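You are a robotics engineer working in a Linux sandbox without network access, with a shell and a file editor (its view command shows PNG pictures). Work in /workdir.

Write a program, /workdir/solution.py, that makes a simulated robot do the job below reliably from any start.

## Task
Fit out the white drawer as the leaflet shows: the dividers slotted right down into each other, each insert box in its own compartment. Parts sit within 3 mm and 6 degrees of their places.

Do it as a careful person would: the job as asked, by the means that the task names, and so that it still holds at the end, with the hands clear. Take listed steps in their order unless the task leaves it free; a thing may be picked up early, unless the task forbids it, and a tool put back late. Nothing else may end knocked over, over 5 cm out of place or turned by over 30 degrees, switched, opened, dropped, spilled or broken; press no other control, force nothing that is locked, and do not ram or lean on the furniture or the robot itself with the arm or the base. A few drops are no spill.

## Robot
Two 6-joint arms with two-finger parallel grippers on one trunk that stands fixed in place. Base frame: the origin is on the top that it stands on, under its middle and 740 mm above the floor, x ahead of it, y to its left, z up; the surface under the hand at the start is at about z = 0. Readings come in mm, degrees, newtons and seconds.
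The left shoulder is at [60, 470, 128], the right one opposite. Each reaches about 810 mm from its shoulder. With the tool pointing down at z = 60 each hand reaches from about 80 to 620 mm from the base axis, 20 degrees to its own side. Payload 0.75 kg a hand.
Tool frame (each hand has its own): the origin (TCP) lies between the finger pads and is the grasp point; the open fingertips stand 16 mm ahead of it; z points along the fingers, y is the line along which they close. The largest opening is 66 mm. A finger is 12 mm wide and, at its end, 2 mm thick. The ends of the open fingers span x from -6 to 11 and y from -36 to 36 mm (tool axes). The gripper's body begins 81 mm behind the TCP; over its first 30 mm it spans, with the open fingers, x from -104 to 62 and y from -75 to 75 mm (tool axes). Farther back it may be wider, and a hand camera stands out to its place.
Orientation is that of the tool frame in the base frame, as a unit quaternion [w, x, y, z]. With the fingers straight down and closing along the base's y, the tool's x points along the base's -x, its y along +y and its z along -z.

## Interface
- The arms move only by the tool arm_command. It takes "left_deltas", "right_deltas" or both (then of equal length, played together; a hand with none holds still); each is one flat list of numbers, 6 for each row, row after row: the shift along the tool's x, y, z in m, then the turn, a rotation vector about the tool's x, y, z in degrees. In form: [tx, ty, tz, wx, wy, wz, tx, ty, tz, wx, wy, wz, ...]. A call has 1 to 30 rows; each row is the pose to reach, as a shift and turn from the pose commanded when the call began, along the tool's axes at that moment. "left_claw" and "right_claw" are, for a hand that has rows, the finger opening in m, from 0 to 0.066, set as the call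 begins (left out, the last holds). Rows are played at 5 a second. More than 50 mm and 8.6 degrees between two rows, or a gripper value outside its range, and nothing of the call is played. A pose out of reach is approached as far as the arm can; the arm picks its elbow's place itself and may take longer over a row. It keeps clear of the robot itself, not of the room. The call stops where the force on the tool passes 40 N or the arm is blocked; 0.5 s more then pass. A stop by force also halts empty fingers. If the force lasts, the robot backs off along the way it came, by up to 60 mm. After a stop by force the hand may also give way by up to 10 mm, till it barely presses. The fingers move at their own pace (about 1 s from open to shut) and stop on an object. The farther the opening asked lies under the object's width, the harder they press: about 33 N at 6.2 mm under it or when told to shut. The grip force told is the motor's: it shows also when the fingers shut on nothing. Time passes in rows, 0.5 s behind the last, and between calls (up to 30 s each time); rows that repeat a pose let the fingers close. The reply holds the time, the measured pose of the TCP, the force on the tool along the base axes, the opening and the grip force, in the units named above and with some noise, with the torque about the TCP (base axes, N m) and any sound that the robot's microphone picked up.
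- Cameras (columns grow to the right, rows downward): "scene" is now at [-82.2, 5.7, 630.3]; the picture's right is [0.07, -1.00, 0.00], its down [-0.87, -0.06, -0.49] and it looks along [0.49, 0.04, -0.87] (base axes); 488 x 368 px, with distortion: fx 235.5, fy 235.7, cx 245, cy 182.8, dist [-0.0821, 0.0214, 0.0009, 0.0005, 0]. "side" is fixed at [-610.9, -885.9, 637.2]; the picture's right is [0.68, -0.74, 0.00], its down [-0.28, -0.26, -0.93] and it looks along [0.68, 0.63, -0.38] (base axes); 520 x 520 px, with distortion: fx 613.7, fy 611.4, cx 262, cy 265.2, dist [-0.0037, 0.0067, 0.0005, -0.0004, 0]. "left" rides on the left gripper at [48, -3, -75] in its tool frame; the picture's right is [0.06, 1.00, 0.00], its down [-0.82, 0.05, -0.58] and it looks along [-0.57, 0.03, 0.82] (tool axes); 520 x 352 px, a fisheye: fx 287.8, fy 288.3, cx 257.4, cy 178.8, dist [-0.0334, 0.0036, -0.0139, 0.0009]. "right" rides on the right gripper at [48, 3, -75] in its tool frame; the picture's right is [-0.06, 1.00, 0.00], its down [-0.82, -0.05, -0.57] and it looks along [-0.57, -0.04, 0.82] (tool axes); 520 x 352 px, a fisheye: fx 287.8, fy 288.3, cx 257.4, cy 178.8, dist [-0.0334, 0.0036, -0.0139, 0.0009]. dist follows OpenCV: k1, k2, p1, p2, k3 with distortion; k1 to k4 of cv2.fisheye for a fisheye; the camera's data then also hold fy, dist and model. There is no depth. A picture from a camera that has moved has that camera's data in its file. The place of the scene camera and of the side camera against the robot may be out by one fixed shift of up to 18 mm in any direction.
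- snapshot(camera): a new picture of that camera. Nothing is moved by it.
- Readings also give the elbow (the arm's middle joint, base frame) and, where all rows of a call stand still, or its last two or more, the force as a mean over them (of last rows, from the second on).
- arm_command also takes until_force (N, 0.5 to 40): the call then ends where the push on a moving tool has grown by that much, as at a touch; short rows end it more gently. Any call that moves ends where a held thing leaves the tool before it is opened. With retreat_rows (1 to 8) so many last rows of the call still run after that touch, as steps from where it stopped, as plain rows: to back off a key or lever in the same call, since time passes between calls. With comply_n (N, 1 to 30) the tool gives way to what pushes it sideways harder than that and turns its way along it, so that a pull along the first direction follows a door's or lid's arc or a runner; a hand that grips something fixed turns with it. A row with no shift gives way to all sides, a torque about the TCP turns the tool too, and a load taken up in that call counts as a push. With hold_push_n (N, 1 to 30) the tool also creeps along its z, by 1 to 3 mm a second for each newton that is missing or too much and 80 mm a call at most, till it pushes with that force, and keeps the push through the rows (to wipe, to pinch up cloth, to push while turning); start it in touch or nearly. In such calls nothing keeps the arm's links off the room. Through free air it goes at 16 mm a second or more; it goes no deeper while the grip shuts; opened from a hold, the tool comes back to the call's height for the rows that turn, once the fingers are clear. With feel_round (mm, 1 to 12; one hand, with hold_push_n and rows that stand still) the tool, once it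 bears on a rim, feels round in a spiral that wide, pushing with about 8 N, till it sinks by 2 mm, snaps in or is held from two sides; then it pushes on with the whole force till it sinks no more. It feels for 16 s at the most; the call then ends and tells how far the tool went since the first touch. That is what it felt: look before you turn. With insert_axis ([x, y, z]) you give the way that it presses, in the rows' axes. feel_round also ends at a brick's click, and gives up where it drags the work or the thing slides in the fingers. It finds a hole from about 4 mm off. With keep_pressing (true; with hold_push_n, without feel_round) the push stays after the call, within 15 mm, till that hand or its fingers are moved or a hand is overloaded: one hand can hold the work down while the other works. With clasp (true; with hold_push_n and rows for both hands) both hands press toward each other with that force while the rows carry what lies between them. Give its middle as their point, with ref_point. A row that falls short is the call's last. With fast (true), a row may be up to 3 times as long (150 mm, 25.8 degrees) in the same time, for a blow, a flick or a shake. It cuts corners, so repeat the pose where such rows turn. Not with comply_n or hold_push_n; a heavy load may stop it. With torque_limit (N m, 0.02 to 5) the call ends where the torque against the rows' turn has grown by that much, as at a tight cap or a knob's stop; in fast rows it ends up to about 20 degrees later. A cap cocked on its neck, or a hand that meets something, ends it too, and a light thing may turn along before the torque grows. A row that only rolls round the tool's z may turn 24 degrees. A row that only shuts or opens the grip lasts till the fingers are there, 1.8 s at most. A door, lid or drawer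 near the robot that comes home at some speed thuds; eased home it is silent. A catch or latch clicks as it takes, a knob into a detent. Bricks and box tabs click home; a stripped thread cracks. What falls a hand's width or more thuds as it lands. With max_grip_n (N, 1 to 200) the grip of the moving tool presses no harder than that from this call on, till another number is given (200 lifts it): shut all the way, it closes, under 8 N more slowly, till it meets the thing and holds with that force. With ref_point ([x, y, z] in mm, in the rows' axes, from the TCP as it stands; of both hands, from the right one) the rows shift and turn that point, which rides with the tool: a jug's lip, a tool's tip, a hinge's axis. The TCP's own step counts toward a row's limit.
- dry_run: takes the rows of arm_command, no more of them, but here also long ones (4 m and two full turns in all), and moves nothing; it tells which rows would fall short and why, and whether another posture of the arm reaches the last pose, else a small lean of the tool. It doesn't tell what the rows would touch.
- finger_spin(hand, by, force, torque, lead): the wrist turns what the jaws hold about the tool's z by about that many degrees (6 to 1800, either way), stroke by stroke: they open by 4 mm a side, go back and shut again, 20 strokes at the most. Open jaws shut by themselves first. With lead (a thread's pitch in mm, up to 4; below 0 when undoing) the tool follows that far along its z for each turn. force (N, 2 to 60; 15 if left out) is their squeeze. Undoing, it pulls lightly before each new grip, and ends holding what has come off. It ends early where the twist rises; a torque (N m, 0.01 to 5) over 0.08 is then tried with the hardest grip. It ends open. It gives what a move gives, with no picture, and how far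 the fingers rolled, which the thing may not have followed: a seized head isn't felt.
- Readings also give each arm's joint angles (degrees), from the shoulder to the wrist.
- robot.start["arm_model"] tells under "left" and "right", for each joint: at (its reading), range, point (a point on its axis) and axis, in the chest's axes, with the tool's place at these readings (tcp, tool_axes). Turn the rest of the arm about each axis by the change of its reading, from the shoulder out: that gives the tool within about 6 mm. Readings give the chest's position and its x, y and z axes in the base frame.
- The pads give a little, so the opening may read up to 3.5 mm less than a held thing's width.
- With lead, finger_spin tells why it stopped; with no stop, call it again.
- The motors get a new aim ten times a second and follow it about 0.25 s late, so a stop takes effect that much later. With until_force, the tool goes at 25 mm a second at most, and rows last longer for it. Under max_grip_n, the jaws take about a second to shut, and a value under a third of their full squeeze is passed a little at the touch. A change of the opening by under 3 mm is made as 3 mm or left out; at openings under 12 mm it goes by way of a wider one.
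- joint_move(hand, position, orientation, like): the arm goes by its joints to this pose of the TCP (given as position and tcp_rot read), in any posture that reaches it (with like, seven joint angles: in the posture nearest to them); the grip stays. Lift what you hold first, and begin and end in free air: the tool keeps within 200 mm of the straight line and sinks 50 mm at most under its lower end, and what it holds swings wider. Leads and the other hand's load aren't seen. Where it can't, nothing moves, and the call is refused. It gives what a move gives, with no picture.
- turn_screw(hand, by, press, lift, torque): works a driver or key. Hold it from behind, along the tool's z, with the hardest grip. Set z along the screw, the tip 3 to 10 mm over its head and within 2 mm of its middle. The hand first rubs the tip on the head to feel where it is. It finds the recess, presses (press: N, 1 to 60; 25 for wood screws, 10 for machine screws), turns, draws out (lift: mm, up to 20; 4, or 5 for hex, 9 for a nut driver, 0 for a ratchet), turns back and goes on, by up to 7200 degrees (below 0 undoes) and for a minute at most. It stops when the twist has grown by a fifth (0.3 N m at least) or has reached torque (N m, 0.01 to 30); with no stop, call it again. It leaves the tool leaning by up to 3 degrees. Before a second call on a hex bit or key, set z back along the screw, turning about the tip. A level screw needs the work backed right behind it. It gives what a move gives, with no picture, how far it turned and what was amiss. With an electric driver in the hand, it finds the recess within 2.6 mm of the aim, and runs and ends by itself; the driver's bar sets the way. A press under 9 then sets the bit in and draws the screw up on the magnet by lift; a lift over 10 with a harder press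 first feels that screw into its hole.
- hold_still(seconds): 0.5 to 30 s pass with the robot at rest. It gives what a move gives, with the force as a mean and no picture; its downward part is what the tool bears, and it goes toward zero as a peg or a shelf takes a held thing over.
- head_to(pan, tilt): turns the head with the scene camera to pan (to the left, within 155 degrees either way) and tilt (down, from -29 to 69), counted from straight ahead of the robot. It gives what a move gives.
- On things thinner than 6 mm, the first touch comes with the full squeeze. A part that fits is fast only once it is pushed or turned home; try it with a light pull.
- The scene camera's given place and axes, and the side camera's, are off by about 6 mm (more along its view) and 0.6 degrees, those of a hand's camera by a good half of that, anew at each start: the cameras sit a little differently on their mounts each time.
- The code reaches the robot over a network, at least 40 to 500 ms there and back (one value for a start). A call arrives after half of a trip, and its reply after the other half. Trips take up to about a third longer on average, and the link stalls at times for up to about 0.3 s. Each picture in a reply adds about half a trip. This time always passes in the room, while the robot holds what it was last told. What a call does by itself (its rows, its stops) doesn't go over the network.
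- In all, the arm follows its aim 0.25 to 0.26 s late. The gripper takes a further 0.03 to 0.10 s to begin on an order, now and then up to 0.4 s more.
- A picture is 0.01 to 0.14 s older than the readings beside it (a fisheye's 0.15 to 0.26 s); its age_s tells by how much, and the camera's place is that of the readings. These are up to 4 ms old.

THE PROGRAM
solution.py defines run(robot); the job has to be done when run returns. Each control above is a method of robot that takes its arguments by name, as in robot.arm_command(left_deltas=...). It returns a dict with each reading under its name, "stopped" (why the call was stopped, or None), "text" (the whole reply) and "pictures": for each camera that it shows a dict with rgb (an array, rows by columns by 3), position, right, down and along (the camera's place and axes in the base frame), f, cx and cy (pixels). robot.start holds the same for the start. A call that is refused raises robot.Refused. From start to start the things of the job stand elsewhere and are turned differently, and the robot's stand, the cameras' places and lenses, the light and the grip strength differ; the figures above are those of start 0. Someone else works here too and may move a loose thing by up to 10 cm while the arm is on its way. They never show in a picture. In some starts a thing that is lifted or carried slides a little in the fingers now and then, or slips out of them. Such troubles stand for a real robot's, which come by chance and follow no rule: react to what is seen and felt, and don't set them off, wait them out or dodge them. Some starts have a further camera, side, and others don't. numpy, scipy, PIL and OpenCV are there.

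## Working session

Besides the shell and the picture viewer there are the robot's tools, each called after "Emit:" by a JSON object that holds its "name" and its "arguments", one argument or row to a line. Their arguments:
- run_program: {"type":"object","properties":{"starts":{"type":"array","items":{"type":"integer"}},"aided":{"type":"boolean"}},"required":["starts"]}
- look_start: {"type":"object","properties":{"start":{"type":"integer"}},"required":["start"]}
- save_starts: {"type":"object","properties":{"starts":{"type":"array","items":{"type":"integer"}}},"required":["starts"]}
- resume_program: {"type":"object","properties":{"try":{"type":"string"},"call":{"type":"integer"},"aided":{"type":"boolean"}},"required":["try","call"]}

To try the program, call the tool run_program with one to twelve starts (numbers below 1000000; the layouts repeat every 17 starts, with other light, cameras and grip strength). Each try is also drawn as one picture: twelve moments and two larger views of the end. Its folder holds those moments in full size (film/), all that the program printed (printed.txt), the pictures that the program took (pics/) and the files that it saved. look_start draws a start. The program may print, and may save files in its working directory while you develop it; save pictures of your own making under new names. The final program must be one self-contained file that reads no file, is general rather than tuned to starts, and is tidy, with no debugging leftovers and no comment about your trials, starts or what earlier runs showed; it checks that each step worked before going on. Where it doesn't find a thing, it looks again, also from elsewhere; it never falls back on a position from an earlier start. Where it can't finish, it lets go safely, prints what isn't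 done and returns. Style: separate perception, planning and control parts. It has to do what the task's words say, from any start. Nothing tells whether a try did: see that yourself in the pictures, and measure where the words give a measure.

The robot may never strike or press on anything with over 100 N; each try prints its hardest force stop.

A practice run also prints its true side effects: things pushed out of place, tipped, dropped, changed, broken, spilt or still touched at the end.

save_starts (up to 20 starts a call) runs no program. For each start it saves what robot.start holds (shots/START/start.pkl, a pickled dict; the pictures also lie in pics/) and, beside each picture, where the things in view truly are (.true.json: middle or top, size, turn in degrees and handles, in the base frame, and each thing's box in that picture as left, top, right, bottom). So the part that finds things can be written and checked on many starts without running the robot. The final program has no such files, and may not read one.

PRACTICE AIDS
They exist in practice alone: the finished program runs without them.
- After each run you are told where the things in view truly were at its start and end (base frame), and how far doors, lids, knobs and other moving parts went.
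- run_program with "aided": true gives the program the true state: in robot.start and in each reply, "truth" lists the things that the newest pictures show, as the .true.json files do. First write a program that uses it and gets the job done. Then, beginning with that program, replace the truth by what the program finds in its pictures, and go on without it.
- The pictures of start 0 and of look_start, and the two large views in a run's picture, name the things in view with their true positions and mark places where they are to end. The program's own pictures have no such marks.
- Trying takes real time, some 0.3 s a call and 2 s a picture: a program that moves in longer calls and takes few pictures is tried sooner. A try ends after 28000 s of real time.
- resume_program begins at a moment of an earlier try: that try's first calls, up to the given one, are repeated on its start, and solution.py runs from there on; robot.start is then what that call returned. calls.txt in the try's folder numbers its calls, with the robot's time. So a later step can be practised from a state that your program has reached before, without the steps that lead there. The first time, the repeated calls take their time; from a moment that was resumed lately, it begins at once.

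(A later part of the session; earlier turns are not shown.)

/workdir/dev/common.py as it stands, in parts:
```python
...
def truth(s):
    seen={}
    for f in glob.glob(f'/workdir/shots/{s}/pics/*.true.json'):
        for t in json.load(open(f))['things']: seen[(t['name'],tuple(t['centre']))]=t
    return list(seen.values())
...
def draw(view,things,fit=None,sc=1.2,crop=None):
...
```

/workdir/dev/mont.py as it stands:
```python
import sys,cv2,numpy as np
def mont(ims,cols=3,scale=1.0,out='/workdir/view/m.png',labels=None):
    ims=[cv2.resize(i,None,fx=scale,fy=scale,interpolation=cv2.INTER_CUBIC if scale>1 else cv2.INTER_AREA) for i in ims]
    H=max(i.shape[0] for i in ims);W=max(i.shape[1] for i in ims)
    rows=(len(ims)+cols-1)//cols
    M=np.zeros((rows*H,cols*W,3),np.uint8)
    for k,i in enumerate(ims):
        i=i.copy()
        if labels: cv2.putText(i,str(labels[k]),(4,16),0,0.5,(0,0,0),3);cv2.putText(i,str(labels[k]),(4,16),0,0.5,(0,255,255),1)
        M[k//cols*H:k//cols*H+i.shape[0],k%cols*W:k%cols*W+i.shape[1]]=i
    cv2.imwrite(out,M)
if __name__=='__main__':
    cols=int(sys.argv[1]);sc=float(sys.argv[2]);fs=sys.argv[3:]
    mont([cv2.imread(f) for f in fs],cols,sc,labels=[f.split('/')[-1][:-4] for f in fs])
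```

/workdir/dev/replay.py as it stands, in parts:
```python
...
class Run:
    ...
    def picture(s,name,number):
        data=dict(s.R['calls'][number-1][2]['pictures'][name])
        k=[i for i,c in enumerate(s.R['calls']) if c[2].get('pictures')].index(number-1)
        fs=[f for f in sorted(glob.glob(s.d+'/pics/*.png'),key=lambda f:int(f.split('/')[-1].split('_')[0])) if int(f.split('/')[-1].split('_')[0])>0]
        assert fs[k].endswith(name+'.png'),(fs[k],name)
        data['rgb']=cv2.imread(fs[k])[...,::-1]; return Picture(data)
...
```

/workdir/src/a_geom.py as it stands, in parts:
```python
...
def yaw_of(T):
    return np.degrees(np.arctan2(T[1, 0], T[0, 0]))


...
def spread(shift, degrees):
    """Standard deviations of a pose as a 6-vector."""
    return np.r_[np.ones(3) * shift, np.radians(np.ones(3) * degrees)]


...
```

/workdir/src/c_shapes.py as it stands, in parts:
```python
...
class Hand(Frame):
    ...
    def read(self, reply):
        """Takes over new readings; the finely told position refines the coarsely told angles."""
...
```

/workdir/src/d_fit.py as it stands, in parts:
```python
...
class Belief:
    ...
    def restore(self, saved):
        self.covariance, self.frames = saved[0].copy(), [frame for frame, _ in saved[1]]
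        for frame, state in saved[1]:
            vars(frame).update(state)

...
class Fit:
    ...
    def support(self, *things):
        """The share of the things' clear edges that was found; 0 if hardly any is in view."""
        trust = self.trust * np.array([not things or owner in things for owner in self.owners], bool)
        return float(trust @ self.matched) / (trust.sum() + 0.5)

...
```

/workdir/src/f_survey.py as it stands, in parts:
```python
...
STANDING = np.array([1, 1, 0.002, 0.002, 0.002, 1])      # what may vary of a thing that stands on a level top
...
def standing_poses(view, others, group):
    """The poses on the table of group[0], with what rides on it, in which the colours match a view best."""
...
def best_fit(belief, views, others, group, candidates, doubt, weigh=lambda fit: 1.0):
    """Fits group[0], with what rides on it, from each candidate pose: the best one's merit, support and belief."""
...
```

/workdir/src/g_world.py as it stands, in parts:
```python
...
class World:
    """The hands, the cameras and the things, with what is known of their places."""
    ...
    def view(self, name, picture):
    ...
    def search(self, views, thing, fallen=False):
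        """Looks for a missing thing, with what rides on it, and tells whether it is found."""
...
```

```bash
cd /workdir && cat src/j_job.py; for f in b.sh suffix.py x_drop.py sum.py s6.py f1.py f2.py r2.py replay.py; do echo "#### $f"; cat dev/$f; done
```

```text
# ======================================================================
# Control: the robot as a whole
# ======================================================================

class Worker:
    """Both arms and the cameras."""

    SECTORS = [(330, 0), (250, 280), (250, -280), (450, 300), (450, -300)]

    def __init__(self, robot):
        self.robot, self.world = robot, World(robot.start)
        self.arms = {name: Arm(robot, self.world, name) for name in HANDS}

    def other(self, arm):
        return self.arms[HANDS[1 - HANDS.index(arm.name)]]

    def picture(self, camera):
        return Picture(self.robot.snapshot(camera=camera)["pictures"][camera])

    def view(self, camera):
        return self.world.view(camera, self.picture(camera))

    def look(self, cameras, focus):
        world, views = self.world, [self.view(camera) for camera in cameras]
        if not world.track(views, focus):
            if focus.kind in PARTS and focus in world.standing():
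                world.lose(focus)
            raise Trouble(f"the {focus.title} is not seen where it should be")
        if focus.fallen and focus.kind in DIVIDERS and world.turn_over(views, focus):
            raise Trouble(f"the {focus.title} is the other way up")

    def park(self, arm):
        if np.abs(arm.hand.joints - parking(arm.hand)).max() > 0.15:
            arm.travel(parking(arm.hand))

    def park_both(self):
        for arm in sorted(self.arms.values(), key=lambda arm: route(self.world, arm.hand, parking(arm.hand)) is None):
            self.park(arm)

    def go(self, arm, tools, claw=None):
        """Takes an arm to the first of some tool poses, and the other arm out of the way of them all."""
        postures = [arm.reach(tool) for tool in tools]
        busy = np.vstack([group for joints in postures for group in arm_balls(arm.hand.chain, joints, WIDEST)])
        crowded = distance_between(busy, np.vstack(self.world.balls(self.other(arm).hand))) < 50
        if crowded or route(self.world, arm.hand, postures[0]) is None:
            self.park(self.other(arm))
        arm.travel(postures[0], claw)
        return busy

    def calibrate(self, arm):
        """Finds how a hand's camera sits, from its fingers at two openings."""
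        shots = []
        for opening in (WIDEST, 14):
            arm.grip(opening)
            shots.append((self.picture(arm.name), arm.hand.opening))
        mounted = self.world.mount_camera(arm.hand, shots)
        arm.travel(parking(arm.hand), claw=WIDEST)
        if not mounted:
            raise Trouble(f"the {arm.name} camera does not show its fingers")

    def look_over(self, place, along=X):
        """The view of a place on the table from the nearer hand's camera, or None; the hand gets its bearings from it."""
        world, arm = self.world, self.arms["left" if place[1] > 0 else "right"]
        self.park(self.other(arm))
        lookout = plan_lookout(world, arm.hand, (*place[:2], 30), along, np.vstack(world.balls(self.other(arm).hand)))
        if lookout is None:
            return None
        arm.travel(lookout, claw=None if world.riders(arm.hand) else WIDEST)
        view = self.view(arm.name)
        landmarks = [thing for thing in world.things if thing.parent is None and thing is not world.leaflet]
        landmarks.sort(key=lambda thing: np.linalg.norm(thing.middle[:2] - place[:2]) + 150 * (thing.kind in PARTS))
        any(world.track([view], landmark) for landmark in landmarks[:3])
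        return view

    def close_views(self, places):
        """Views of the given places, each from two sides, and then of the whole table."""
        for place, along in [*itertools.product(filter(in_reach, places), (X, Y)), *itertools.product(self.SECTORS, [X])]:
            view = self.look_over(place, along)
            if view:
                yield view

    def survey(self):
        """Finds all things and the plan: in the overview where it can, else from close by."""
        world = self.world
        self.park_both()
        overview, first_time = self.view("scene"), not world.things
        world.take_stock(overview)
        for thing in world.wanted():
            if first_time or thing.kind not in PARTS:
                world.search([overview], thing)
        for thing in world.wanted():
            places = [world.guess(overview, thing), thing.middle] if thing.kind in PARTS else []
            any(world.search([view, overview], thing, fallen=thing.kind in PARTS) for view in self.close_views(places))
        if world.leaflet in world.things and not world.read_leaflet(overview):
            any(map(world.read_leaflet, self.close_views([apply(world.leaflet.world, PLAN_CENTRE - 60 * Y)])))
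        if world.drawer in world.missing or world.plan is None:
            raise Trouble("the drawer or the leaflet's plan is not found")

    def recover(self):
        """After a trouble: finds out what the hands still hold, and draws them out of tight places."""
        world = self.world
        for arm in sorted(self.arms.values(), key=lambda arm: len(world.riders(arm.hand))):
            hand = arm.hand
            world.belief.loosen(hand, world.JOINT_DRIFT)
            for part in world.riders(hand):
                if not Handling(self, hand, part, inverse(part.local)).pinch():
                    world.lose(part)
            if not world.riders(hand):
                arm.grip(min(hand.opening + LET_GO_ROOM, WIDEST), max_grip_n=200)
            for _ in range(3):
                if clearance(world, hand, hand.joints) < 20:
                    arm.glide((above if world.riders(hand) else backed)(hand.world, 30), pace=7, free=False)

    def put_down(self):
        """Sets whatever the hands hold down on the table."""
        for hand in self.world.hands.values():
            for part in self.world.riders(hand):
                Handling(self, hand, part, inverse(part.local)).put_down()


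# ======================================================================
# Control: handling and fitting one part
# ======================================================================

class Handling:
    """One hand with one part."""

    def __init__(self, worker, hand, part, grip):
        self.worker, self.world, self.arm = worker, worker.world, worker.arms[hand.name]
        self.hand, self.part, self.grip = hand, part, grip
        self.eyes = [hand.name]

    def watch(self, touched=False):
        """Sees how the part lies in the fingers."""
        self.world.shake(self.part, *((0.5, 3.0) if touched else (0.2, 0.4)))
        if touched:
            self.world.shake(self.world.drawer, 0.7, 0.3)
            self.world.belief.loosen(self.hand, self.world.JOINT_DRIFT * 0.3)
        self.worker.look(self.eyes, self.part)
        note('  at' if hasattr(self, 'seat') else '  held', *([np.array(self.heights()), offset(pose(), self.spot) * _D6] if hasattr(self, 'seat') else []), 'F', self.hand.force, 'grip', offset(self.grip @ FINGERTIPS, inverse(self.part.local) @ FINGERTIPS) * _D6)

    def pinch(self):
        """Shuts the fingers and tells whether the part is between them."""
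        self.arm.grip(0, max_grip_n=16 if self.part.kind in BOXES else 200)
        note('  width', self.hand.opening)
        return abs(self.hand.opening + 1.5 - thickness(self.part, self.grip)) < 3

    def take(self):
        """Takes the part from where it stands, or from the other hand, into free air."""
        arm, hand, part, grip, source = self.arm, self.hand, self.part, self.grip, self.part.parent
        if source is hand:
            return self.watch()
        opening, tools = opening_for(part, grip, TAKE_ROOM), [backed(part.world @ grip, away) for away in (85, 0)]
        if isinstance(source, Hand):
            arm.travel(arm.reach(tools[0]), opening)
        else:
            self.worker.go(arm, tools, opening)
        self.worker.look(self.eyes, part)
        for away in (34, 0):
            for _ in range(3):
                arm.glide(backed(part.world @ grip, away))
                self.worker.look(self.eyes, part)
                miss = offset(backed(part.world @ grip, away) @ FINGERTIPS, hand.world @ FINGERTIPS)
                note('  approach', away, miss * _D6)
                if np.all(np.abs(miss) < spread(np.add((2.5, 1.3, 2), away / 15), 2)):
                    break
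        if not self.pinch():
            raise Trouble(f"the fingers missed the {part.title}")
        part.attach(hand)
        tips = grip @ FINGERTIPS
        tips = nudge(tips, offset(tips, inverse(part.local) @ FINGERTIPS) * IN_GRIP)
        part.local = FINGERTIPS @ inverse(tips)
        self.world.belief.reset(part, spread((1, 0.3, 1), (1.5, 2, 0.5)), tips)
        if isinstance(source, Hand):
            giver = self.worker.other(arm)
            giver.grip(min(source.opening + TAKE_ROOM, WIDEST), max_grip_n=200)
            giver.glide(backed(source.world, 80), pace=8, free=False)
        else:
            arm.glide(above(hand.world, 30), pace=6, free=False)
            arm.glide(above(hand.world, 65))
        return self.watch()

    def withdraw(self):
        self.arm.glide(backed(self.hand.world, 35), pace=7, free=False)
        self.arm.glide(backed(self.hand.world, 40))

    def put_down(self):
        tool = plan_rest(self.world, self.hand, self.part)
        note('=== REST', self.part.kind, self.hand.name)
        if tool is None:
            raise Trouble(f"there is no room to put the {self.part.title} down")
        self.worker.go(self.arm, [above(tool, 90), tool])
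        self.arm.glide(tool, pace=6, free=False)
        self.arm.grip(WIDEST, max_grip_n=200)
        self.world.lose(self.part)
        self.withdraw()


class Fitting(Handling):
    """Brings one part to its seat in the drawer."""

    def __init__(self, worker, hand, part, grip, seat):
        super().__init__(worker, hand, part, grip)
        self.seat = seat

    def run(self):
        note('=== FIT', self.part.kind, self.hand.name, 'grip', (self.grip @ FINGERTIPS)[:3, 3], 180 - tilt_of(self.grip), 'seat', self.seat[:2, 3], yaw_of(self.seat))
        self.take()
        self.bring()
        for _ in range(4):
            self.enter()
            if self.sink():
                return self.release()
            self.move(above(pose(), 62), pace=6)
            self.watch(touched=True)
        raise Trouble(f"the {self.part.title} does not go in")

    def tool(self, spot):
        """The tool pose that puts the held part at a spot, which is given from its seat."""
        return self.world.drawer.world @ self.seat @ spot @ inverse(self.part.local)

    @property
    def spot(self):
        return inverse(self.world.drawer.world @ self.seat) @ self.part.world

    def heights(self):
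        """The lowest and the highest corner of the part's foot over its seat."""
        corners = self.part.shape.corners
        z = apply(self.spot, corners[corners[:, 2] == 0])[:, 2]
        return z.min(), z.max()

    def move(self, spot, pace):
        self.arm.glide(self.tool(spot), pace, free=False)

    def bring(self):
        """Holds the part over its seat, with the other hand's camera looking on."""
        helper, drawer = self.worker.other(self.arm), self.world.drawer
        spots = [above(pose(), 80), pose(), *self.entry()[::4]]
        busy = self.worker.go(self.arm, [self.tool(spot) for spot in spots])
        self.watch()
        self.worker.look(self.eyes, drawer)
        lookout = plan_lookout(self.world, helper.hand, apply(drawer.world @ self.seat, 50 * Z), drawer.world[:3, 0], busy)
        note('  lookout', lookout)
        if lookout is not None:
            helper.travel(lookout, claw=WIDEST)
            self.worker.look([helper.name], drawer)
        self.eyes = [self.hand.name, "scene" if lookout is None else helper.name]
        self.watch(touched=True)
        self.part.fallen = False

    def line_up(self, spot, leeway):
        def miss():
            return np.linalg.norm(offset(spot, self.spot) / leeway)

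        for patience in (1.6, 1.9, 2.2):
            for _ in range(3):
                if np.any(np.greater(gap(spot, self.spot), (4, 2))):
                    self.arm.glide(self.tool(spot), pace=5)
                else:
                    self.arm.inch(self.part.world, self.tool(spot) @ self.part.local, leeway)
                note('   inch', offset(spot, self.spot) * _D6, miss())
                if miss() < 1.3:
                    break
            self.watch()
            if miss() < patience:
                break
        note('  lined up', offset(spot, self.spot) * _D6, miss())

    def enter(self):
        first, *rest = self.entry()
        self.line_up(first, self.leeway())
        self.arm.trace([self.tool(spot) for spot in rest], free=False)
        self.watch(touched=True)

    def release(self):
        """Lets go, draws back and sees where the part has come to rest."""
        part = self.part
        self.arm.grip(opening_for(part, self.grip, LET_GO_ROOM), max_grip_n=200)
        part.attach(self.world.drawer)
        part.local = self.seat @ on_table(*np.clip([*self.spot[:2, 3], yaw_of(self.spot)], -0.5, 0.5))
        self.world.belief.reset(part, spread(0.7, 0.7))
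        self.withdraw()
        self.worker.look(self.eyes, part)
        note('  RELEASED', np.array(self.heights()), offset(pose(), self.spot) * _D6)


class BoxFitting(Fitting):
    def entry(self):
        return [above(pose(), height) for height in np.linspace(60, 40, 7)]

    def leeway(self):
        return spread((1.1, 1.1, 3), (2, 2, 1.5))

    def sink(self):
        for _ in range(6):
            before = self.heights()[1]
            self.move(above(pose(), before - 6 if before > 43 else max(before - 22, 0)), pace=4)
            self.watch(touched=True)
            if self.heights()[1] < 4 or self.heights()[1] > before - 1:
                break
        return self.heights()[1] < 12


class DividerFitting(Fitting):
    def entry(self):
        """Leaning, the board sets its low edge on the slots' rims, slides till that catches, and stands up."""
        side = np.sign(apply(inverse(self.world.drawer.world @ self.seat), self.hand.chain.shoulder)[1])
        if self.part.kind == "long":
            keys = [(0, 0, 56, 12, 0), (0, 0, 45, 12, 6), (0, 5, 43, 12, 6), (0, 3.5, 40, 0, 8)]
        else:
            keys = [(-2, 0, 58, 12, 0), (-2, 0, 48, 12, 5), (1.5, 0, 46, 12, 4), (0, 0, 41, 12, 4), (0, 5.5, 39, 12, 6),
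                    (0, 3.5, 37, 0, 8)]
        front = -np.sign(self.seat[1, 0])
        path = [keys[0]] + [key for a, b in zip(keys, keys[1:]) for key in np.linspace(a, b, b[-1] + 1)[1:]]
        return [pose((front * x, side * y, z)) @ turn(X, -side * lean) @ pose(-side * Y * BOARD / 2) for x, y, z, lean, _ in path]

    def leeway(self):
        return spread((0.7, 0.9, 2), (2, 1.2, 0.3 if self.part.kind == "long" else 0.8))

    def sink(self):
        gates, stalls = (49, 0) if self.part.kind == "long" else (53, 49, 45, 22.5, 0), 0
        for _ in range(14):
< truncated lines 325-335 >
...n(1.5 * a), level - 2 * stalls - a / 3))) for a in phases], free=False)
            else:
                self.move(above(pose(), max(level - 22, min(gate, level) - 5)), pace=3)
            self.watch(touched=True)
            stalls = stalls + 1 if self.heights()[1] > high - 1.5 or abs(self.heights()[1] - gate) < 1 else 0
        return False


# ======================================================================
# The job
# ======================================================================

def fit_next(worker, kind, parts, seats):
    """Fits one of the parts of a step; one that is in a hand goes first."""
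    world = worker.world
    held = [part for part in world.things if part not in world.standing()]
    if not set(held) <= set(parts):
        worker.put_down()
        raise Trouble("an earlier step has come undone")
    if not parts:
        raise Trouble(f"a {title_of(kind)} is not found")
    transfer = plan_transfer(world, held or parts, seats)
    if transfer is None:
        handover = plan_handover(world, held or parts, seats)
        if handover is None:
            worker.put_down()
            for part in set(parts) - set(held):
                world.lose(part)
            raise Trouble(f"there is no way to take a {title_of(kind)} to its place")
        (giver, hold, meeting), transfer = handover
        note('=== HANDOVER', kind, giver.name, (hold @ FINGERTIPS)[:3, 3], hold[:3, 2])
        giving = Handling(worker, giver, transfer[1], hold)
        giving.take()
        worker.go(giving.arm, [meeting @ inverse(giving.part.local)])
        giving.watch()
    (BoxFitting if kind in BOXES else DividerFitting)(worker, *transfer).run()


def work(worker):
    """Goes through the leaflet's steps, from wherever the job stands."""
    world = worker.world
    for arm in worker.arms.values():
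        if arm.name not in world.cameras:
            worker.calibrate(arm)
    worker.survey()
    for side in (-1, 1):
        worker.look_over((world.drawer.middle[0], side * 120))
    for _ in range(len(world.of_kind(*PARTS)) + 2):
        if work_left(world):
            fit_next(worker, *work_left(world)[0])
    worker.survey()
    if work_left(world):
        raise Trouble("not every part sits right down")


def attempt(*steps):
    """Runs steps in turn and tells whether they all worked."""
    try:
        for step in steps:
            step()
    except Trouble as trouble:
        note('TROUBLE', trouble)
        print("Trouble:", trouble)
        return False
    return True


def run(robot):
    worker = Worker(robot)
    world = worker.world
    if attempt(lambda: work(worker)) or any(attempt(worker.recover, lambda: work(worker)) for _ in range(10)):
        print("The drawer is fitted out.")
        return
    any(attempt(worker.recover, worker.put_down, worker.park_both) for _ in range(3))
    if world.drawer in world.missing or world.plan is None:
        print("Not done: the drawer or the leaflet's plan was not found.")
    else:
        print("Not done:", ", ".join(f"{len(seats)} x {title_of(kind)}" for kind, _, seats in work_left(world)))
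#### b.sh
#!/bin/bash
cd /workdir; cat src/*.py $1 dev/suffix.py > solution.py; python -c "import ast;ast.parse(open('solution.py').read())"
#### suffix.py


# ---------------------------------------------------------------- dev logging
import pickle as _pk, time as _tm, traceback as _tb, os as _os
np.set_printoptions(suppress=True,precision=1,linewidth=220)
_D6=np.array([1,1,1,57.3,57.3,57.3]); _LOG=[]; _REC=[]; _N={'call':0,'t':0,'truth':None,'look':0}
def note(*a):
    _LOG.append('[%d %.0fs] '%(_N['call'],_N['t'])+' '.join(('%.2f'%x if isinstance(x,(float,np.floating)) else str(x)) for x in a))
def _draw(view,fit,sc=1.2):
    im=np.clip(view.picture.rgb[...,::-1],0,255).astype(np.uint8)
    im=cv2.resize(im,None,fx=sc,fy=sc,interpolation=cv2.INTER_CUBIC)
    cs,_=cv2.findContours(view.hidden,cv2.RETR_LIST,cv2.CHAIN_APPROX_SIMPLE)
    cv2.drawContours(im,[((c+.5)*sc).astype(np.int32) for c in cs],-1,(255,128,0),1)
    o=0
    for p in fit.probes:
        if p.view is view:
            for u,m,c in zip(view.project(p.points) if 0 else p.pixels,fit.matched[o:],p.contrast): cv2.circle(im,tuple((((u+.5)*sc-.5)*16).astype(int)),11,((0,200,0) if m else (0,0,255)) if c else ((200,200,0) if m else (200,0,200)),-1,cv2.LINE_AA,4)
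        o+=len(p.pixels)
    return im
def _state(w):
    fr=list(w.hands.values())+list(w.cameras.values())+w.things
    ix=lambda f:None if f is None else fr.index(f)
    return dict(frames=[dict(local=f.local.copy(),parent=ix(f.parent),kind=f.kind,**({k:getattr(f,k) for k in('motors','error','opening','name')} if isinstance(f,Hand) else {})) for f in fr],cams=list(w.cameras),bf=[ix(f) if f in fr else None for f in w.belief.frames],cov=w.belief.covariance.copy()),fr
_track=World.track; _FITS=[]
def note_fit(fit,focus,blur): _FITS.append((fit,fit.support(focus),fit.support(),blur))
def _tr(self,views,focus,*a,**k):
    st,fr=_state(self); e0={h:x.world.copy() for h,x in self.hands.items()}; l0=focus.local.copy(); _FITS.clear()
    ok=_track(self,views,focus,*a,**k)
    f=max(_FITS,key=lambda r:r[1]+r[2])[0]
    names=[[n for n,c in self.cameras.items() if c is v.camera][0] for v in views]
    _REC.append(dict(state=st,after=_state(self)[0]['frames'],focus=fr.index(focus),pics=[(n,getattr(v.picture,'number',0)) for n,v in zip(names,views)],truth=_N['truth']))
    note('LOOK' if ok and len(_FITS)==1 else 'HARDLY' if ok else 'NOTSEEN',len(_REC)-1,focus.kind,*['sup %.2f all %.2f blur %.1f;'%r[1:] for r in _FITS],*[n[0]+str(offset(e0[n],self.hands[n].world)*_D6) for n in names if n in HANDS],'f',offset(l0,focus.local)*_D6)
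    for n,v in zip(names,views): cv2.imwrite('o%03d_%s.jpg'%(len(_REC)-1,n),_draw(v,f),[1,85])
    return ok
World.track=_tr
_srch=World.search
def _sr(self,views,thing,fallen=False):
    st,fr=_state(self); ok=_srch(self,views,thing,fallen)
    if fallen:
        names=[[n for n,c in self.cameras.items() if c is v.camera][0] for v in views]
        _REC.append(dict(state=st,after=st['frames'],focus=None,search=thing.kind,masks=[np.packbits(v.hidden>0) for v in views],pics=[(n,getattr(v.picture,'number',0)) for n,v in zip(names,views)],truth=_N['truth'],found=thing.world if ok else None))
        note('SEARCH',len(_REC)-1,ok)
    return ok
World.search=_sr
_pinit=Picture.__init__
def _pi(self,d): _pinit(self,d); self.number=d.get('number',0)
Picture.__init__=_pi
class _Spy:
    def __init__(s,r): s.r=r; s.start=r.start; s.Refused=r.Refused; s.calls=[]
    def __getattr__(s,n):
        def f(**k):
            if _tm.time()-_N.setdefault('t0',_tm.time())>_N.get('limit',1800): raise RuntimeError('dev time limit')
            r=getattr(s.r,n)(**k); _N['call']+=1; _N['t']=r.get('time_s',_N['t'])
            for p in r.get('pictures',{}).values(): p['number']=_N['call']
            if r.get('truth'): _N['truth']=r['truth']
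            s.calls.append((n,k,{a:({c:{x:y for x,y in p.items() if x!='rgb'} for c,p in b.items()} if a=='pictures' else b) for a,b in r.items()}))
            if r.get('stopped') or 'sound' in r: note('STOP/SOUND',r.get('stopped'),r.get('sound'))
            return r
        return f
_run=run
def run(robot):
    spy=_Spy(robot); t0=_tm.time()
    try: _run(spy)
    except Exception:
        note(_tb.format_exc()); print(_tb.format_exc()[-600:])
    note('END real',_tm.time()-t0)
    open('log.txt','w').write('\n'.join(_LOG)+'\n')
    _pk.dump(dict(rec=_REC,calls=spy.calls,start={k:v for k,v in robot.start.items() if k!='pictures'}),open('rec.pkl','wb'))
#### x_drop.py


_take=Handling.take; _X={'n':0,'done':[]}
def _tk(self):
    src=self.part.parent; _take(self)
    rng=_X.setdefault('rng',np.random.default_rng(int(abs(self.worker.robot.start['left_position'][0])*10)+_SEED))
    if isinstance(src,Hand) or self.part in _X['done']: return
    _X['done'].append(self.part)
    if _X['n']>=_MAXN: raise RuntimeError('enough')
    if rng.random()>_P[self.part.kind]: return
    _X['n']+=1; f=rng.choice(_F)*rng.uniform(.7,1.1)
    if f:
        self.worker.park(self.worker.other(self.arm))
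        self.arm.glide(pose((self.world.drawer.middle-self.part.middle)*(f,f,0))@self.hand.world)
    note('! DROP',f); self.arm.grip(self.hand.opening+6); raise Trouble('test drop')
Handling.take=_tk
_SEED=0; _MAXN=3; _P=dict(long=.5,short=.5,red=.8,blue=1); _F=[0,.03,.08,.5,1]
#### sum.py
import sys,re,glob
for d in sys.argv[1:]:
    print('##',d); cur=''
    for l in open(d+'/log.txt'):
        m=re.match(r'\[(\d+) (\d+)s\] *(.*)',l)
        if not m: continue
        c,t,x=m.groups(); nums=lambda x:[float(v) for v in re.findall(r'-?\d+\.?\d*',x)]
        if x.startswith('=== '):
            if cur: print(cur)
            w=x.split(); n=nums(x); cur='[%s %ss] %s %s'%(c,t,w[2],w[3][0].upper())+(' s%d l%d:'%(max(abs(n[0]),abs(n[1])),n[3]) if w[1]=='FIT' else ' '+w[1])
        elif x.startswith('approach'): cur+='a'
        elif x.startswith('inch'): cur+='.'
        elif x.startswith('lined'): cur+='|'
        elif x.startswith('at '):
            n=nums(x)
            if n[0]<51.5: cur+=' %d'%round(n[0]) + ('/%d'%round(n[1]) if n[1]-n[0]>1.5 else '')
        elif x.startswith('wiggle'): cur+=' w'
        elif x.startswith('RELEASED'): cur+=' => '+' '.join('%.1f'%v for v in nums(x)[2:])
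        elif x.startswith(('HARDLY','NOTSEEN')): cur+=' <%s%s %s>'%(x[0],x.split()[1],' '.join(a[1:]+'/'+b[1:] for a,b in re.findall(r'sup (\S+) all (\S+)',x)))
        elif x.startswith(('STOP','TROUBLE','!')): cur+=' {'+c+' '+x[:150]+'}'
        elif x.startswith('END'): cur+=' END %ss real %s'%(t,x.split()[-1])
    print(cur)
#### s6.py
exec(open('/workdir/dev/replay.py').read())
L=[]
def note(*a):
    if a[0]=='search': L.append('%s %.2f/%.2f'%(a[1][:2],a[2],a[3]))
for d in sys.argv[1:]:
    R=Run(d); W=World(R.R['start']); n=[i for i,c in enumerate(R.R['calls']) if 'scene' in c[2].get('pictures',{})][0]
    W.read([c[2] for c in R.R['calls'][:n] if c[0]=='arm_command'][-1]); L.clear(); t0=time.time()
    v=W.view('scene',R.picture('scene',n+1)); [W.search([v],t) for t in W.wanted()]; W.read_leaflet(v)
    print(d[-9:],*L,W.plan=={'red':[(-81,-54),(81,54)],'blue':[(27,-54),(-27,0)]},len(W.missing),round(time.time()-t0))
#### f1.py
exec(open('/workdir/dev/replay.py').read())
def note(*a): print(*[round(float(x),2) if isinstance(x,(float,np.floating)) else x for x in a],end=' | ')
def wire(v,thing,size=150):
    im=np.clip(v.picture.rgb[...,::-1],0,255).astype(np.uint8); c=v.project(thing.middle); r=max(np.abs(v.project(apply(thing.world,thing.shape.corners))-c).max()*1.4,20); s=size/r
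    M=np.array([[s,0,size-s*c[0]],[0,s,size-s*c[1]]]); im=cv2.warpAffine(im,M,(2*size,2*size),flags=cv2.INTER_CUBIC)
    p=probe_things(v,W.things+[thing]*(thing not in W.things),[thing],3)
    for u in (p.pixels if p else []): cv2.circle(im,tuple(((M@[*u,1])*16).astype(int)),16,(255,0,255),-1,cv2.LINE_AA,4)
    return im
def case(R,i,kind=None):
    global W
    W,views,_=R.world(i,True); r=R.rec[i]
    if kind:
        n=[k for k,c in enumerate(R.R['calls'][:r['pics'][0][1]]) if 'scene' in c[2].get('pictures',{})][-1]; views.append(View(R.picture('scene',n+1),W.cameras['scene']))
    else:
        kind=r['search']
        for v,m in zip(views,r['masks']): v.hidden=np.unpackbits(m)[:v.hidden.size].reshape(v.hidden.shape)
    part=Frame(pose(),kind=kind); W.belief.reset(part,spread(1,1)); W.missing=[part]; t0=time.time()
    print(R.d[5:],i,end=' '); 
    if not W.search(views,part,True): part.local=Traces(views,W.things,kind).poses(W.nests(part))[0]
    print('%.0fs'%(time.time()-t0))
    return np.hstack([wire(v,part,SZ) for v in views])
SZ=110
if __name__=='__main__':
    ims=[]
    for a in sys.argv[1:]:
        d,i,*k=a.split(':'); R=Run('runs/'+d)
        for j in ([int(x) for x in i.split(',')] if i else [j for j,r in enumerate(R.rec) if 'search' in r]): ims.append(case(R,j,*k))
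    while len(ims)%3: ims.append(ims[0]*0)
    cv2.imwrite('view/m.png',np.vstack([np.hstack(ims[k:k+3]) for k in range(0,len(ims),3)]))
#### f2.py
__name__='x'
exec(open('/workdir/dev/f1.py').read())
for a in sys.argv[1:]:
    d,i,*k=a.split(':'); R=Run('runs/'+d)
    for j in ([int(x) for x in i.split(',')] if i else [j for j,r in enumerate(R.rec) if 'search' in r]):
        _bf=Belief.fit; L=[]
        def bf(s,views,things,group,*a,**k):
            f=_bf(s,views,things,group,*a,**k)
            if f.probes:
                t=np.concatenate([p.trust for p in f.probes])
                L.append((f.support(),t@f.matched/(t.sum()+.5),t@f.matched,t@~f.matched,f.score,np.mean([v.match_colours(things,group,0,1)[0] for v in views]),tilt_of(group[0].world)))
            return f
        Belief.fit=bf; case(R,j,*k); Belief.fit=_bf
        for x in sorted(L,key=lambda x:-x[0]*x[5])[:4]: print('    ',np.array(x))
#### r2.py
exec(open('/workdir/dev/replay.py').read())
R=Run(sys.argv[1]); ims=[]
for i in map(int,sys.argv[2:]):
    W,views,f=R.world(i); e0={h:x.world.copy() for h,x in W.hands.items()}
    row=[draw(v,W.things,sc=.9) for v in views]
    def note_fit(fit,focus,blur):
        print(i,'%.2f %.2f %.1f'%(fit.support(focus),fit.support(),blur),*[offset(e0[h],x.world)*D6 for h,x in W.hands.items()]); global last; last=[draw(v,W.things,fit,sc=.9) for v in views]
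    W.track(views,f); ims.append(np.hstack([cv2.resize(x,(468,317)) for x in row+last]))
cv2.imwrite('view/m.png',np.vstack(ims))
#### replay.py
exec(open('/workdir/dev/common.py').read())
class Run:
    def __init__(s,d): s.d=d; s.R=pickle.load(open(d+'/rec.pkl','rb')); s.rec=s.R['rec']
    def picture(s,name,number):
        data=dict(s.R['calls'][number-1][2]['pictures'][name])
        k=[i for i,c in enumerate(s.R['calls']) if c[2].get('pictures')].index(number-1)
        fs=[f for f in sorted(glob.glob(s.d+'/pics/*.png'),key=lambda f:int(f.split('/')[-1].split('_')[0])) if int(f.split('/')[-1].split('_')[0])>0]
        assert fs[k].endswith(name+'.png'),(fs[k],name)
        data['rgb']=cv2.imread(fs[k])[...,::-1]; return Picture(data)
    def world(s,i,after=False):
        r=s.rec[i]; st=r['state']; W=World(s.R['start']); fr=[]
        FS=r['after'] if after else st['frames']
        for f in FS:
            if 'name' in f: x=W.hands[f['name']]; x.motors,x.error,x.opening,x.local=f['motors'],f['error'],f['opening'],f['local']
            else: x=Frame(f['local'],None,f['kind'])
            fr.append(x)
        for x,f in zip(fr,FS): x.parent=None if f['parent'] is None else fr[f['parent']]
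        W.cameras=dict(zip(st['cams'],fr[2:])); W.things=[x for x in fr if x.kind]; W.missing=[]; W.drawer,W.leaflet=[(W.of_kind(k)+[None])[0] for k in('drawer','leaflet')]
        W.belief.frames=[fr[k] if k is not None else Frame(pose()) for k in st['bf']]; W.belief.covariance=st['cov'].copy()
        return W,[W.view(n,s.picture(n,k)) for n,k in r['pics']],fr[r['focus']] if r['focus'] is not None else None
```

```bash
cd /workdir && sed -n 318,342p src/j_job.py; head -40 runs/013_start36/log.txt | cut -c1-200; python dev/s6.py runs/013_start36; ls runs/013_start36/pics | head -8
```

```text
    def leeway(self):
        return spread((0.7, 0.9, 2), (2, 1.2, 0.3 if self.part.kind == "long" else 0.8))

    def sink(self):
        gates, stalls = (49, 0) if self.part.kind == "long" else (53, 49, 45, 22.5, 0), 0
        for _ in range(14):
            (low, high), level = self.heights(), self.spot[2, 3]
            if max(level, high - 1) < 1.5 + 0.7 * stalls:
                return True
            if stalls > 3 or high > 44 and high - low > 9:
                break
            gate = max(gate for gate in gates if gate < high + 1)
            if stalls:
                phases = np.linspace(0, 4 * np.pi, 21)[1:]
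                size = 1 + 0.5 * stalls
                note('  wiggle', stalls)
                self.arm.trace([self.tool(pose((size * np.sin(a), 0.7 * size * np.sin(1.5 * a), level - 2 * stalls - a / 3))) for a in phases], free=False)
            else:
                self.move(above(pose(), max(level - 22, min(gate, level) - 5)), pace=3)
            self.watch(touched=True)
            stalls = stalls + 1 if self.heights()[1] > high - 1.5 or abs(self.heights()[1] - gate) < 1 else 0
        return False


[4 4s] mount 0.74
[9 12s] mount 0.71
[11 16s] search drawer 0.64 0.97
[11 16s] found drawer [281.   64.5  31. ] -105.28 0.00
[11 16s] search leaflet 0.42 0.71
[11 16s] search long holder 0.81 0.94
[11 16s] found long holder [275.2 371.6  11. ] 109.95 0.00
[11 16s] search short holder 0.84 0.97
[11 16s] found short holder [ 207.7 -197.5   11. ] 56.26 0.00
[11 16s] search red 0.84 0.97
[11 16s] found red [462.6 355.5  30. ] 8.95 0.00
[11 16s] search blue 0.73 0.96
[11 16s] found blue [429.4 261.4  30. ] 69.24 0.00
[11 16s] search red 0.75 0.94
[11 16s] found red [ 458.7 -116.5   30. ] -18.84 0.00
[11 16s] search blue 0.72 0.97
[11 16s] found blue [ 345.5 -195.    30. ] 22.29 0.00
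[13 47s] LOOK 0 drawer sup 0.89 all 0.88 blur 26.6; r[-6.7  3.2  0.4 -1.   0.1 -3. ] f [ 3.  -1.7  0.   0.  -0.  -0.1]
[13 47s] search leaflet 0.11 0.17
[16 68s] LOOK 1 long holder sup 0.95 all 0.90 blur 22.1; l[ 4.6  8.7 -1.  -0.1  3.  -2.1] f [-1.2  2.3 -0.   0.  -0.   0.5]
[16 68s] search leaflet 0.09 0.26
[19 88s] LOOK 2 short holder sup 0.86 all 0.87 blur 10.1; r[ 2.9 -0.7  2.2  0.2  0.1  0.4] f [-2.5  4.9  0.  -0.  -0.  -0.7]
[19 88s] search leaflet 0.17 0.36
[22 108s] LOOK 3 long holder sup 0.97 all 0.98 blur 8.0; l[-4.8 -2.   5.4  0.1 -0.1 -0. ] f [-2.1 -1.4  0.   0.   0.  -0.4]
[22 108s] search leaflet 0.09 0.25
[25 129s] HARDLY 4 short holder sup 0.90 all 0.80 blur 7.5; sup 0.90 all 0.82 blur 8.1; r[ 2.9  2.8 -1.5  0.2 -0.2  0. ] f [-1.9  0.1 -0.   0.  -0.  -0. ]
[25 129s] search leaflet 0.09 0.28
[25 129s] TROUBLE the drawer or the leaflet's plan is not found
[29 148s] stock drawer 0.96 long holder 0.84 long 0.95 long 0.84 short holder 0.97 short 0.94 short 0.92 short 0.95 red 0.97 blue 0.96 red 0.90 blue 0.91
[29 148s] search leaflet 0.51 0.66
[31 158s] LOOK 5 drawer sup 0.88 all 0.88 blur 12.4; r[-2.5 -1.7  2.7 -0.1  0.5  0.1] f [ 0.7  0.4  0.   0.  -0.   0. ]
[31 158s] search leaflet 0.11 0.17
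[34 182s] LOOK 6 long holder sup 0.95 all 0.92 blur 8.8; l[ 0.6  1.  -2.  -0.2 -0.2  0.1] f [-0.4 -0.1 -0.   0.  -0.   0.1]
[34 182s] search leaflet 0.10 0.20
[37 202s] LOOK 7 short holder sup 0.89 all 0.89 blur 9.9; r[ 0.4 -0.8 -0.7  0.1 -0.1 -0.3] f [ 0.3  0.4  0.  -0.  -0.  -0. ]
[37 202s] search leaflet 0.28 0.41
[40 216s] LOOK 8 long holder sup 0.97 all 0.96 blur 7.9; l[-2.2 -1.6  2.8  0.2 -0.1 -0.1] f [-0.5 -0.2  0.   0.   0.  -0.1]
[40 216s] search leaflet 0.08 0.25
[43 234s] LOOK 9 short holder sup 0.89 all 0.84 blur 7.4; r[ 1.9  0.9  0.5  0.3 -0.2  0.3] f [-0.7  0.2 -0.   0.   0.   0. ]
[43 234s] search leaflet 0.07 0.25
000_left.json
000_left.png
000_right.json
000_right.png
000_scene.json
000_scene.png
000_side.json
000_side.pngTraceback (most recent call last):
  File "/workdir/dev/s6.py", line 8, in <module>
    v=W.view('scene',R.picture('scene',n+1)); [W.search([v],t) for t in W.wanted()]; W.read_leaflet(v)
                                                                                     ~~~~~~~~~~~~~~^^^
  File "/workdir/src/g_world.py", line 175, in read_leaflet
    if self.plan is None and self.track([view], self.leaflet):
                             ~~~~~~~~~~^^^^^^^^^^^^^^^^^^^^^^
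  File "/workdir/src/g_world.py", line 102, in track
    fit = self.belief.fit(views, self.things, tracked, (14, 10, 4, 3), slide=44 + 8 * surprise)
  File "/workdir/src/d_fit.py", line 218, in fit
    fit.slide(view, tracked[0], view.match_colours(things, tracked, slide, 4 if slide > 20 else 2)[1])
                                ~~~~~~~~~~~~~~~~~~^^^^^^^^^^^^^^^^^^^^^^^^^^^^^^^^^^^^^^^^^^^^^^^^
  File "/workdir/src/d_fit.py", line 84, in match_colours
    mine = np.isin(face // 3, [things.index(thing) for thing in tracked]).astype(np.uint8)
                               ~~~~~~~~~~~~^^^^^^^
ValueError: <__main__.Frame object at 0x7f226f86fb10> is not in list
```

```bash
cd /workdir && cat dev/common.py; cat > dev/s8.py <<'E'
exec(open('/workdir/dev/replay.py').read())
def note(*a): print(*a)
ims=[]
for d in sys.argv[1:]:
    R=Run(d); W=World(R.R['start']); n=[i for i,c in enumerate(R.R['calls']) if 'scene' in c[2].get('pictures',{})][0]
    W.read([c[2] for c in R.R['calls'][:n] if c[0]=='arm_command'][-1])
    v=W.view('scene',R.picture('scene',n+1)); W.search([v],W.drawer)
    g=[W.leaflet]; m,s,f=best_fit(W.belief,[v],W.things,g,standing_poses(v,W.things,g),spread(8,5)*STANDING); W.belief.restore(f)
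    fit=W.belief.fit([v],W.things+g,g,(3,)); print(m,s,fit.support(),W.leaflet.middle,yaw_of(W.leaflet.world))
    ims.append(draw(v,W.things+g,fit,sc=2.2))
cv2.imwrite('view/m.png',np.vstack(ims))
E
python dev/s8.py runs/013_start36
```

```text
import sys,pickle,glob,json,time
for f in sorted(glob.glob('/workdir/src/*.py')): exec(compile(open(f).read(),f,'exec'))
sys.path.insert(0,'/workdir/dev')
from mont import mont
np.set_printoptions(suppress=True,precision=2,linewidth=200)
def reading(r,h):
    q=r[h+'_tcp_rot']
    return pose(np.array(r[h+'_position'],float), Rotation.from_quat([q[1],q[2],q[3],q[0]]).as_matrix())
def start(s): return pickle.load(open(f'/workdir/shots/{s}/start.pkl','rb'))
def truth(s):
    seen={}
    for f in glob.glob(f'/workdir/shots/{s}/pics/*.true.json'):
        for t in json.load(open(f))['things']: seen[(t['name'],tuple(t['centre']))]=t
    return list(seen.values())
def true_things(tr):
    out=[]
    for t in tr:
        n=t['name'];x,y,z=t['centre'];T=on_table(x,y,t['yaw'])
        if 'drawer' in n: out.append(Frame(T@pose((0,8,0)),kind='drawer'))
        elif 'divider' in n: out.append(Frame(T@pose((0,0,6)),kind=n.split()[0]))
        elif 'box' in n: out.append(Frame(T,kind=n.split()[0]))
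        elif 'leaflet' in n: out.append(Frame(T@pose((0,-94,0))@turn(X,-30),kind='leaflet'))
        elif 'holder' in n: out.append(Frame(T,kind='short holder' if 'wide' in n else 'long holder'))
    for t in out:
        if t.kind in HOLDER_SLOTS:
            H=[o for o in out if o.kind==t.kind+' holder'][0]
            t.attach(H); t.local=pose((0,min(HOLDER_SLOTS[t.kind],key=lambda y:abs(y-t.local[1,3])),6))
    return out
def draw(view,things,fit=None,sc=1.2,crop=None):
    im=np.clip(view.picture.rgb[...,::-1],0,255).astype(np.uint8)
    im=cv2.resize(im,None,fx=sc,fy=sc,interpolation=cv2.INTER_CUBIC)
    cs,_=cv2.findContours(view.hidden,cv2.RETR_LIST,cv2.CHAIN_APPROX_SIMPLE)
    cv2.drawContours(im,[((c+.5)*sc).astype(np.int32) for c in cs],-1,(255,128,0),1)
    def dot(u,c): cv2.circle(im,tuple((((u+.5)*sc-.5)*16).astype(int)),14,c,-1,cv2.LINE_AA,4)
    if fit is None:
        p=probe_things(view,things,things,3)
        if p:
            for u in p.pixels: dot(u,(255,0,255))
    else:
        o=0
        for p in fit.probes:
            if p.view is view:
                for u,m,c in zip(p.pixels,fit.matched[o:],p.contrast): dot(u,((0,200,0) if m else (0,0,255)) if c else ((200,200,0) if m else (200,0,200)))
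            o+=len(p.pixels)
    return im
D6=np.array([1,1,1,57.3,57.3,57.3])

def note(*a): pass
def note_fit(*a): pass
search drawer 0.643567815880071 0.9652332071122895
found drawer [280.98  64.53  31.  ] -105.27653748002474 0.0002540719056921797
0.4205089402890398 0.7078447824750237 0.7078447824750237 [ 479.66 -346.27  130.52] -89.07548044725847
```

View /workdir/view/m.png

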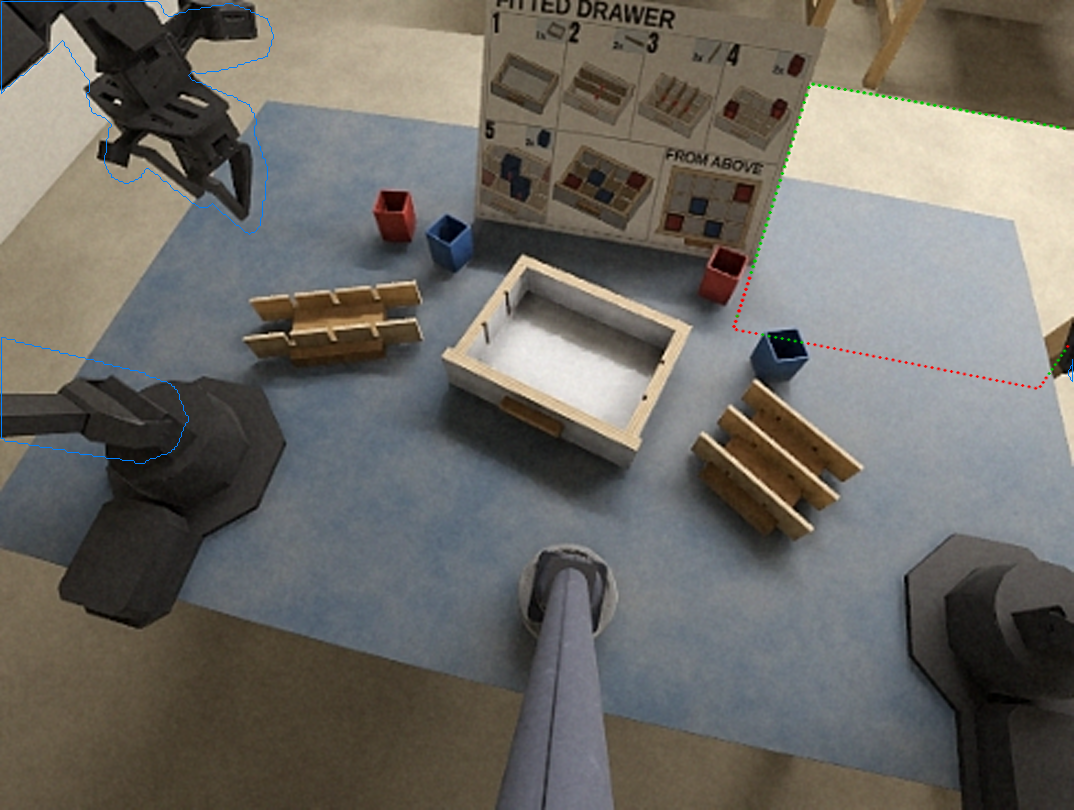

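Emit:
{"name": "save_starts", "arguments": {
  "starts": [100,101,102,103,104,105,106,107,108,109,110,111,112,113,114,115,116,117,118,119]
}}

```text
shots/100: start.pkl, pics/000_scene.true.json, pics/000_right.true.json, pics/000_left.true.json, pics/000_side.true.json
shots/101: start.pkl, pics/000_scene.true.json, pics/000_right.true.json, pics/000_left.true.json, pics/000_side.true.json
shots/102: start.pkl, pics/000_scene.true.json, pics/000_right.true.json, pics/000_left.true.json, pics/000_side.true.json
shots/103: start.pkl, pics/000_scene.true.json, pics/000_right.true.json, pics/000_left.true.json, pics/000_side.true.json
shots/104: start.pkl, pics/000_scene.true.json, pics/000_right.true.json, pics/000_left.true.json, pics/000_side.true.json
shots/105: start.pkl, pics/000_scene.true.json, pics/000_right.true.json, pics/000_left.true.json, pics/000_side.true.json
shots/106: start.pkl, pics/000_scene.true.json, pics/000_right.true.json, pics/000_left.true.json, pics/000_side.true.json
shots/107: start.pkl, pics/000_scene.true.json, pics/000_right.true.json, pics/000_left.true.json, pics/000_side.true.json
shots/108: start.pkl, pics/000_scene.true.json, pics/000_right.true.json, pics/000_left.true.json, pics/000_side.true.json
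shots/109: start.pkl, pics/000_scene.true.json, pics/000_right.true.json, pics/000_left.true.json, pics/000_side.true.json
shots/110: start.pkl, pics/000_scene.true.json, pics/000_right.true.json, pics/000_left.true.json, pics/000_side.true.json
shots/111: start.pkl, pics/000_scene.true.json, pics/000_right.true.json, pics/000_left.true.json, pics/000_side.true.json
shots/112: start.pkl, pics/000_scene.true.json, pics/000_right.true.json, pics/000_left.true.json, pics/000_side.true.json
shots/113: start.pkl, pics/000_scene.true.json, pics/000_right.true.json, pics/000_left.true.json, pics/000_side.true.json
shots/114: start.pkl, pics/000_scene.true.json, pics/000_right.true.json, pics/000_left.true.json, pics/000_side.true.json
shots/115: start.pkl, pics/000_scene.true.json, pics/000_right.true.json, pics/000_left.true.json, pics/000_side.true.json
shots/116: start.pkl, pics/000_scene.true.json, pics/000_right.true.json, pics/000_left.true.json, pics/000_side.true.json
shots/117: start.pkl, pics/000_scene.true.json, pics/000_right.true.json, pics/000_left.true.json, pics/000_side.true.json
shots/118: start.pkl, pics/000_scene.true.json, pics/000_right.true.json, pics/000_left.true.json, pics/000_side.true.json
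shots/119: start.pkl, pics/000_scene.true.json, pics/000_right.true.json, pics/000_left.true.json, pics/000_side.true.json
```

```bash
cd /workdir && ls shots | tr '\n' ' '; cat dev/mont.py; cat > dev/tt.py <<'E'
exec(open('/workdir/dev/common.py').read())
for s in range(17):
    print(s,[(t['centre'],t['yaw']) for t in truth(s) if 'leaflet' in t['name']])
E
python dev/tt.py; ls runs | wc -l
```

```text
0 1 10 100 101 102 103 104 105 106 107 108 109 11 110 111 112 113 114 115 116 117 118 119 12 13 14 15 16 2 3 4 5 6 7 8 9 import sys,cv2,numpy as np
def mont(ims,cols=3,scale=1.0,out='/workdir/view/m.png',labels=None):
    ims=[cv2.resize(i,None,fx=scale,fy=scale,interpolation=cv2.INTER_CUBIC if scale>1 else cv2.INTER_AREA) for i in ims]
    H=max(i.shape[0] for i in ims);W=max(i.shape[1] for i in ims)
    rows=(len(ims)+cols-1)//cols
    M=np.zeros((rows*H,cols*W,3),np.uint8)
    for k,i in enumerate(ims):
        i=i.copy()
        if labels: cv2.putText(i,str(labels[k]),(4,16),0,0.5,(0,0,0),3);cv2.putText(i,str(labels[k]),(4,16),0,0.5,(0,255,255),1)
        M[k//cols*H:k//cols*H+i.shape[0],k%cols*W:k%cols*W+i.shape[1]]=i
    cv2.imwrite(out,M)
if __name__=='__main__':
    cols=int(sys.argv[1]);sc=float(sys.argv[2]);fs=sys.argv[3:]
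    mont([cv2.imread(f) for f in fs],cols,sc,labels=[f.split('/')[-1][:-4] for f in fs])
0 [([549.0, 0.0, 133.0], -90.0)]
1 [([598.0, -94.0, 133.0], -91.0)]
2 [([605.0, 34.0, 133.0], -90.0)]
3 [([533.0, 11.0, 133.0], -89.0)]
4 [([599.0, 100.0, 133.0], -90.0)]
5 [([588.0, -7.0, 133.0], -92.0)]
6 [([549.0, -50.0, 133.0], -90.0)]
7 [([601.0, 7.0, 133.0], -91.0)]
8 [([602.0, -12.0, 133.0], -89.0)]
9 [([599.0, 50.0, 133.0], -90.0)]
10 [([521.0, -102.0, 133.0], -90.0)]
11 [([599.0, 50.0, 133.0], -90.0)]
12 [([556.0, -8.0, 133.0], -91.0)]
13 [([604.0, -91.0, 133.0], -89.0)]
14 [([533.0, -71.0, 133.0], -94.0)]
15 [([549.0, 0.0, 133.0], -90.0)]
16 [([551.0, -69.0, 133.0], -89.0)]
56
```

Emit:
{"name": "save_starts", "arguments": {
  "starts": [120,121,122,123,124,125,126,127,128,129,130,131,132,133,134,135,136,137,138,139]
}}

```text
shots/120: start.pkl, pics/000_scene.true.json, pics/000_right.true.json, pics/000_left.true.json, pics/000_side.true.json
shots/121: start.pkl, pics/000_scene.true.json, pics/000_right.true.json, pics/000_left.true.json, pics/000_side.true.json
shots/122: start.pkl, pics/000_scene.true.json, pics/000_right.true.json, pics/000_left.true.json, pics/000_side.true.json
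shots/123: start.pkl, pics/000_scene.true.json, pics/000_right.true.json, pics/000_left.true.json, pics/000_side.true.json
shots/124: start.pkl, pics/000_scene.true.json, pics/000_right.true.json, pics/000_left.true.json, pics/000_side.true.json
shots/125: start.pkl, pics/000_scene.true.json, pics/000_right.true.json, pics/000_left.true.json, pics/000_side.true.json
shots/126: start.pkl, pics/000_scene.true.json, pics/000_right.true.json, pics/000_left.true.json, pics/000_side.true.json
shots/127: start.pkl, pics/000_scene.true.json, pics/000_right.true.json, pics/000_left.true.json, pics/000_side.true.json
shots/128: start.pkl, pics/000_scene.true.json, pics/000_right.true.json, pics/000_left.true.json, pics/000_side.true.json
shots/129: start.pkl, pics/000_scene.true.json, pics/000_right.true.json, pics/000_left.true.json, pics/000_side.true.json
shots/130: start.pkl, pics/000_scene.true.json, pics/000_right.true.json, pics/000_left.true.json, pics/000_side.true.json
shots/131: start.pkl, pics/000_scene.true.json, pics/000_right.true.json, pics/000_left.true.json, pics/000_side.true.json
shots/132: start.pkl, pics/000_scene.true.json, pics/000_right.true.json, pics/000_left.true.json, pics/000_side.true.json
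shots/133: start.pkl, pics/000_scene.true.json, pics/000_right.true.json, pics/000_left.true.json, pics/000_side.true.json
shots/134: start.pkl, pics/000_scene.true.json, pics/000_right.true.json, pics/000_left.true.json, pics/000_side.true.json
shots/135: start.pkl, pics/000_scene.true.json, pics/000_right.true.json, pics/000_left.true.json, pics/000_side.true.json
shots/136: start.pkl, pics/000_scene.true.json, pics/000_right.true.json, pics/000_left.true.json, pics/000_side.true.json
shots/137: start.pkl, pics/000_scene.true.json, pics/000_right.true.json, pics/000_left.true.json, pics/000_side.true.json
shots/138: start.pkl, pics/000_scene.true.json, pics/000_right.true.json, pics/000_left.true.json, pics/000_side.true.json
shots/139: start.pkl, pics/000_scene.true.json, pics/000_right.true.json, pics/000_left.true.json, pics/000_side.true.json
```

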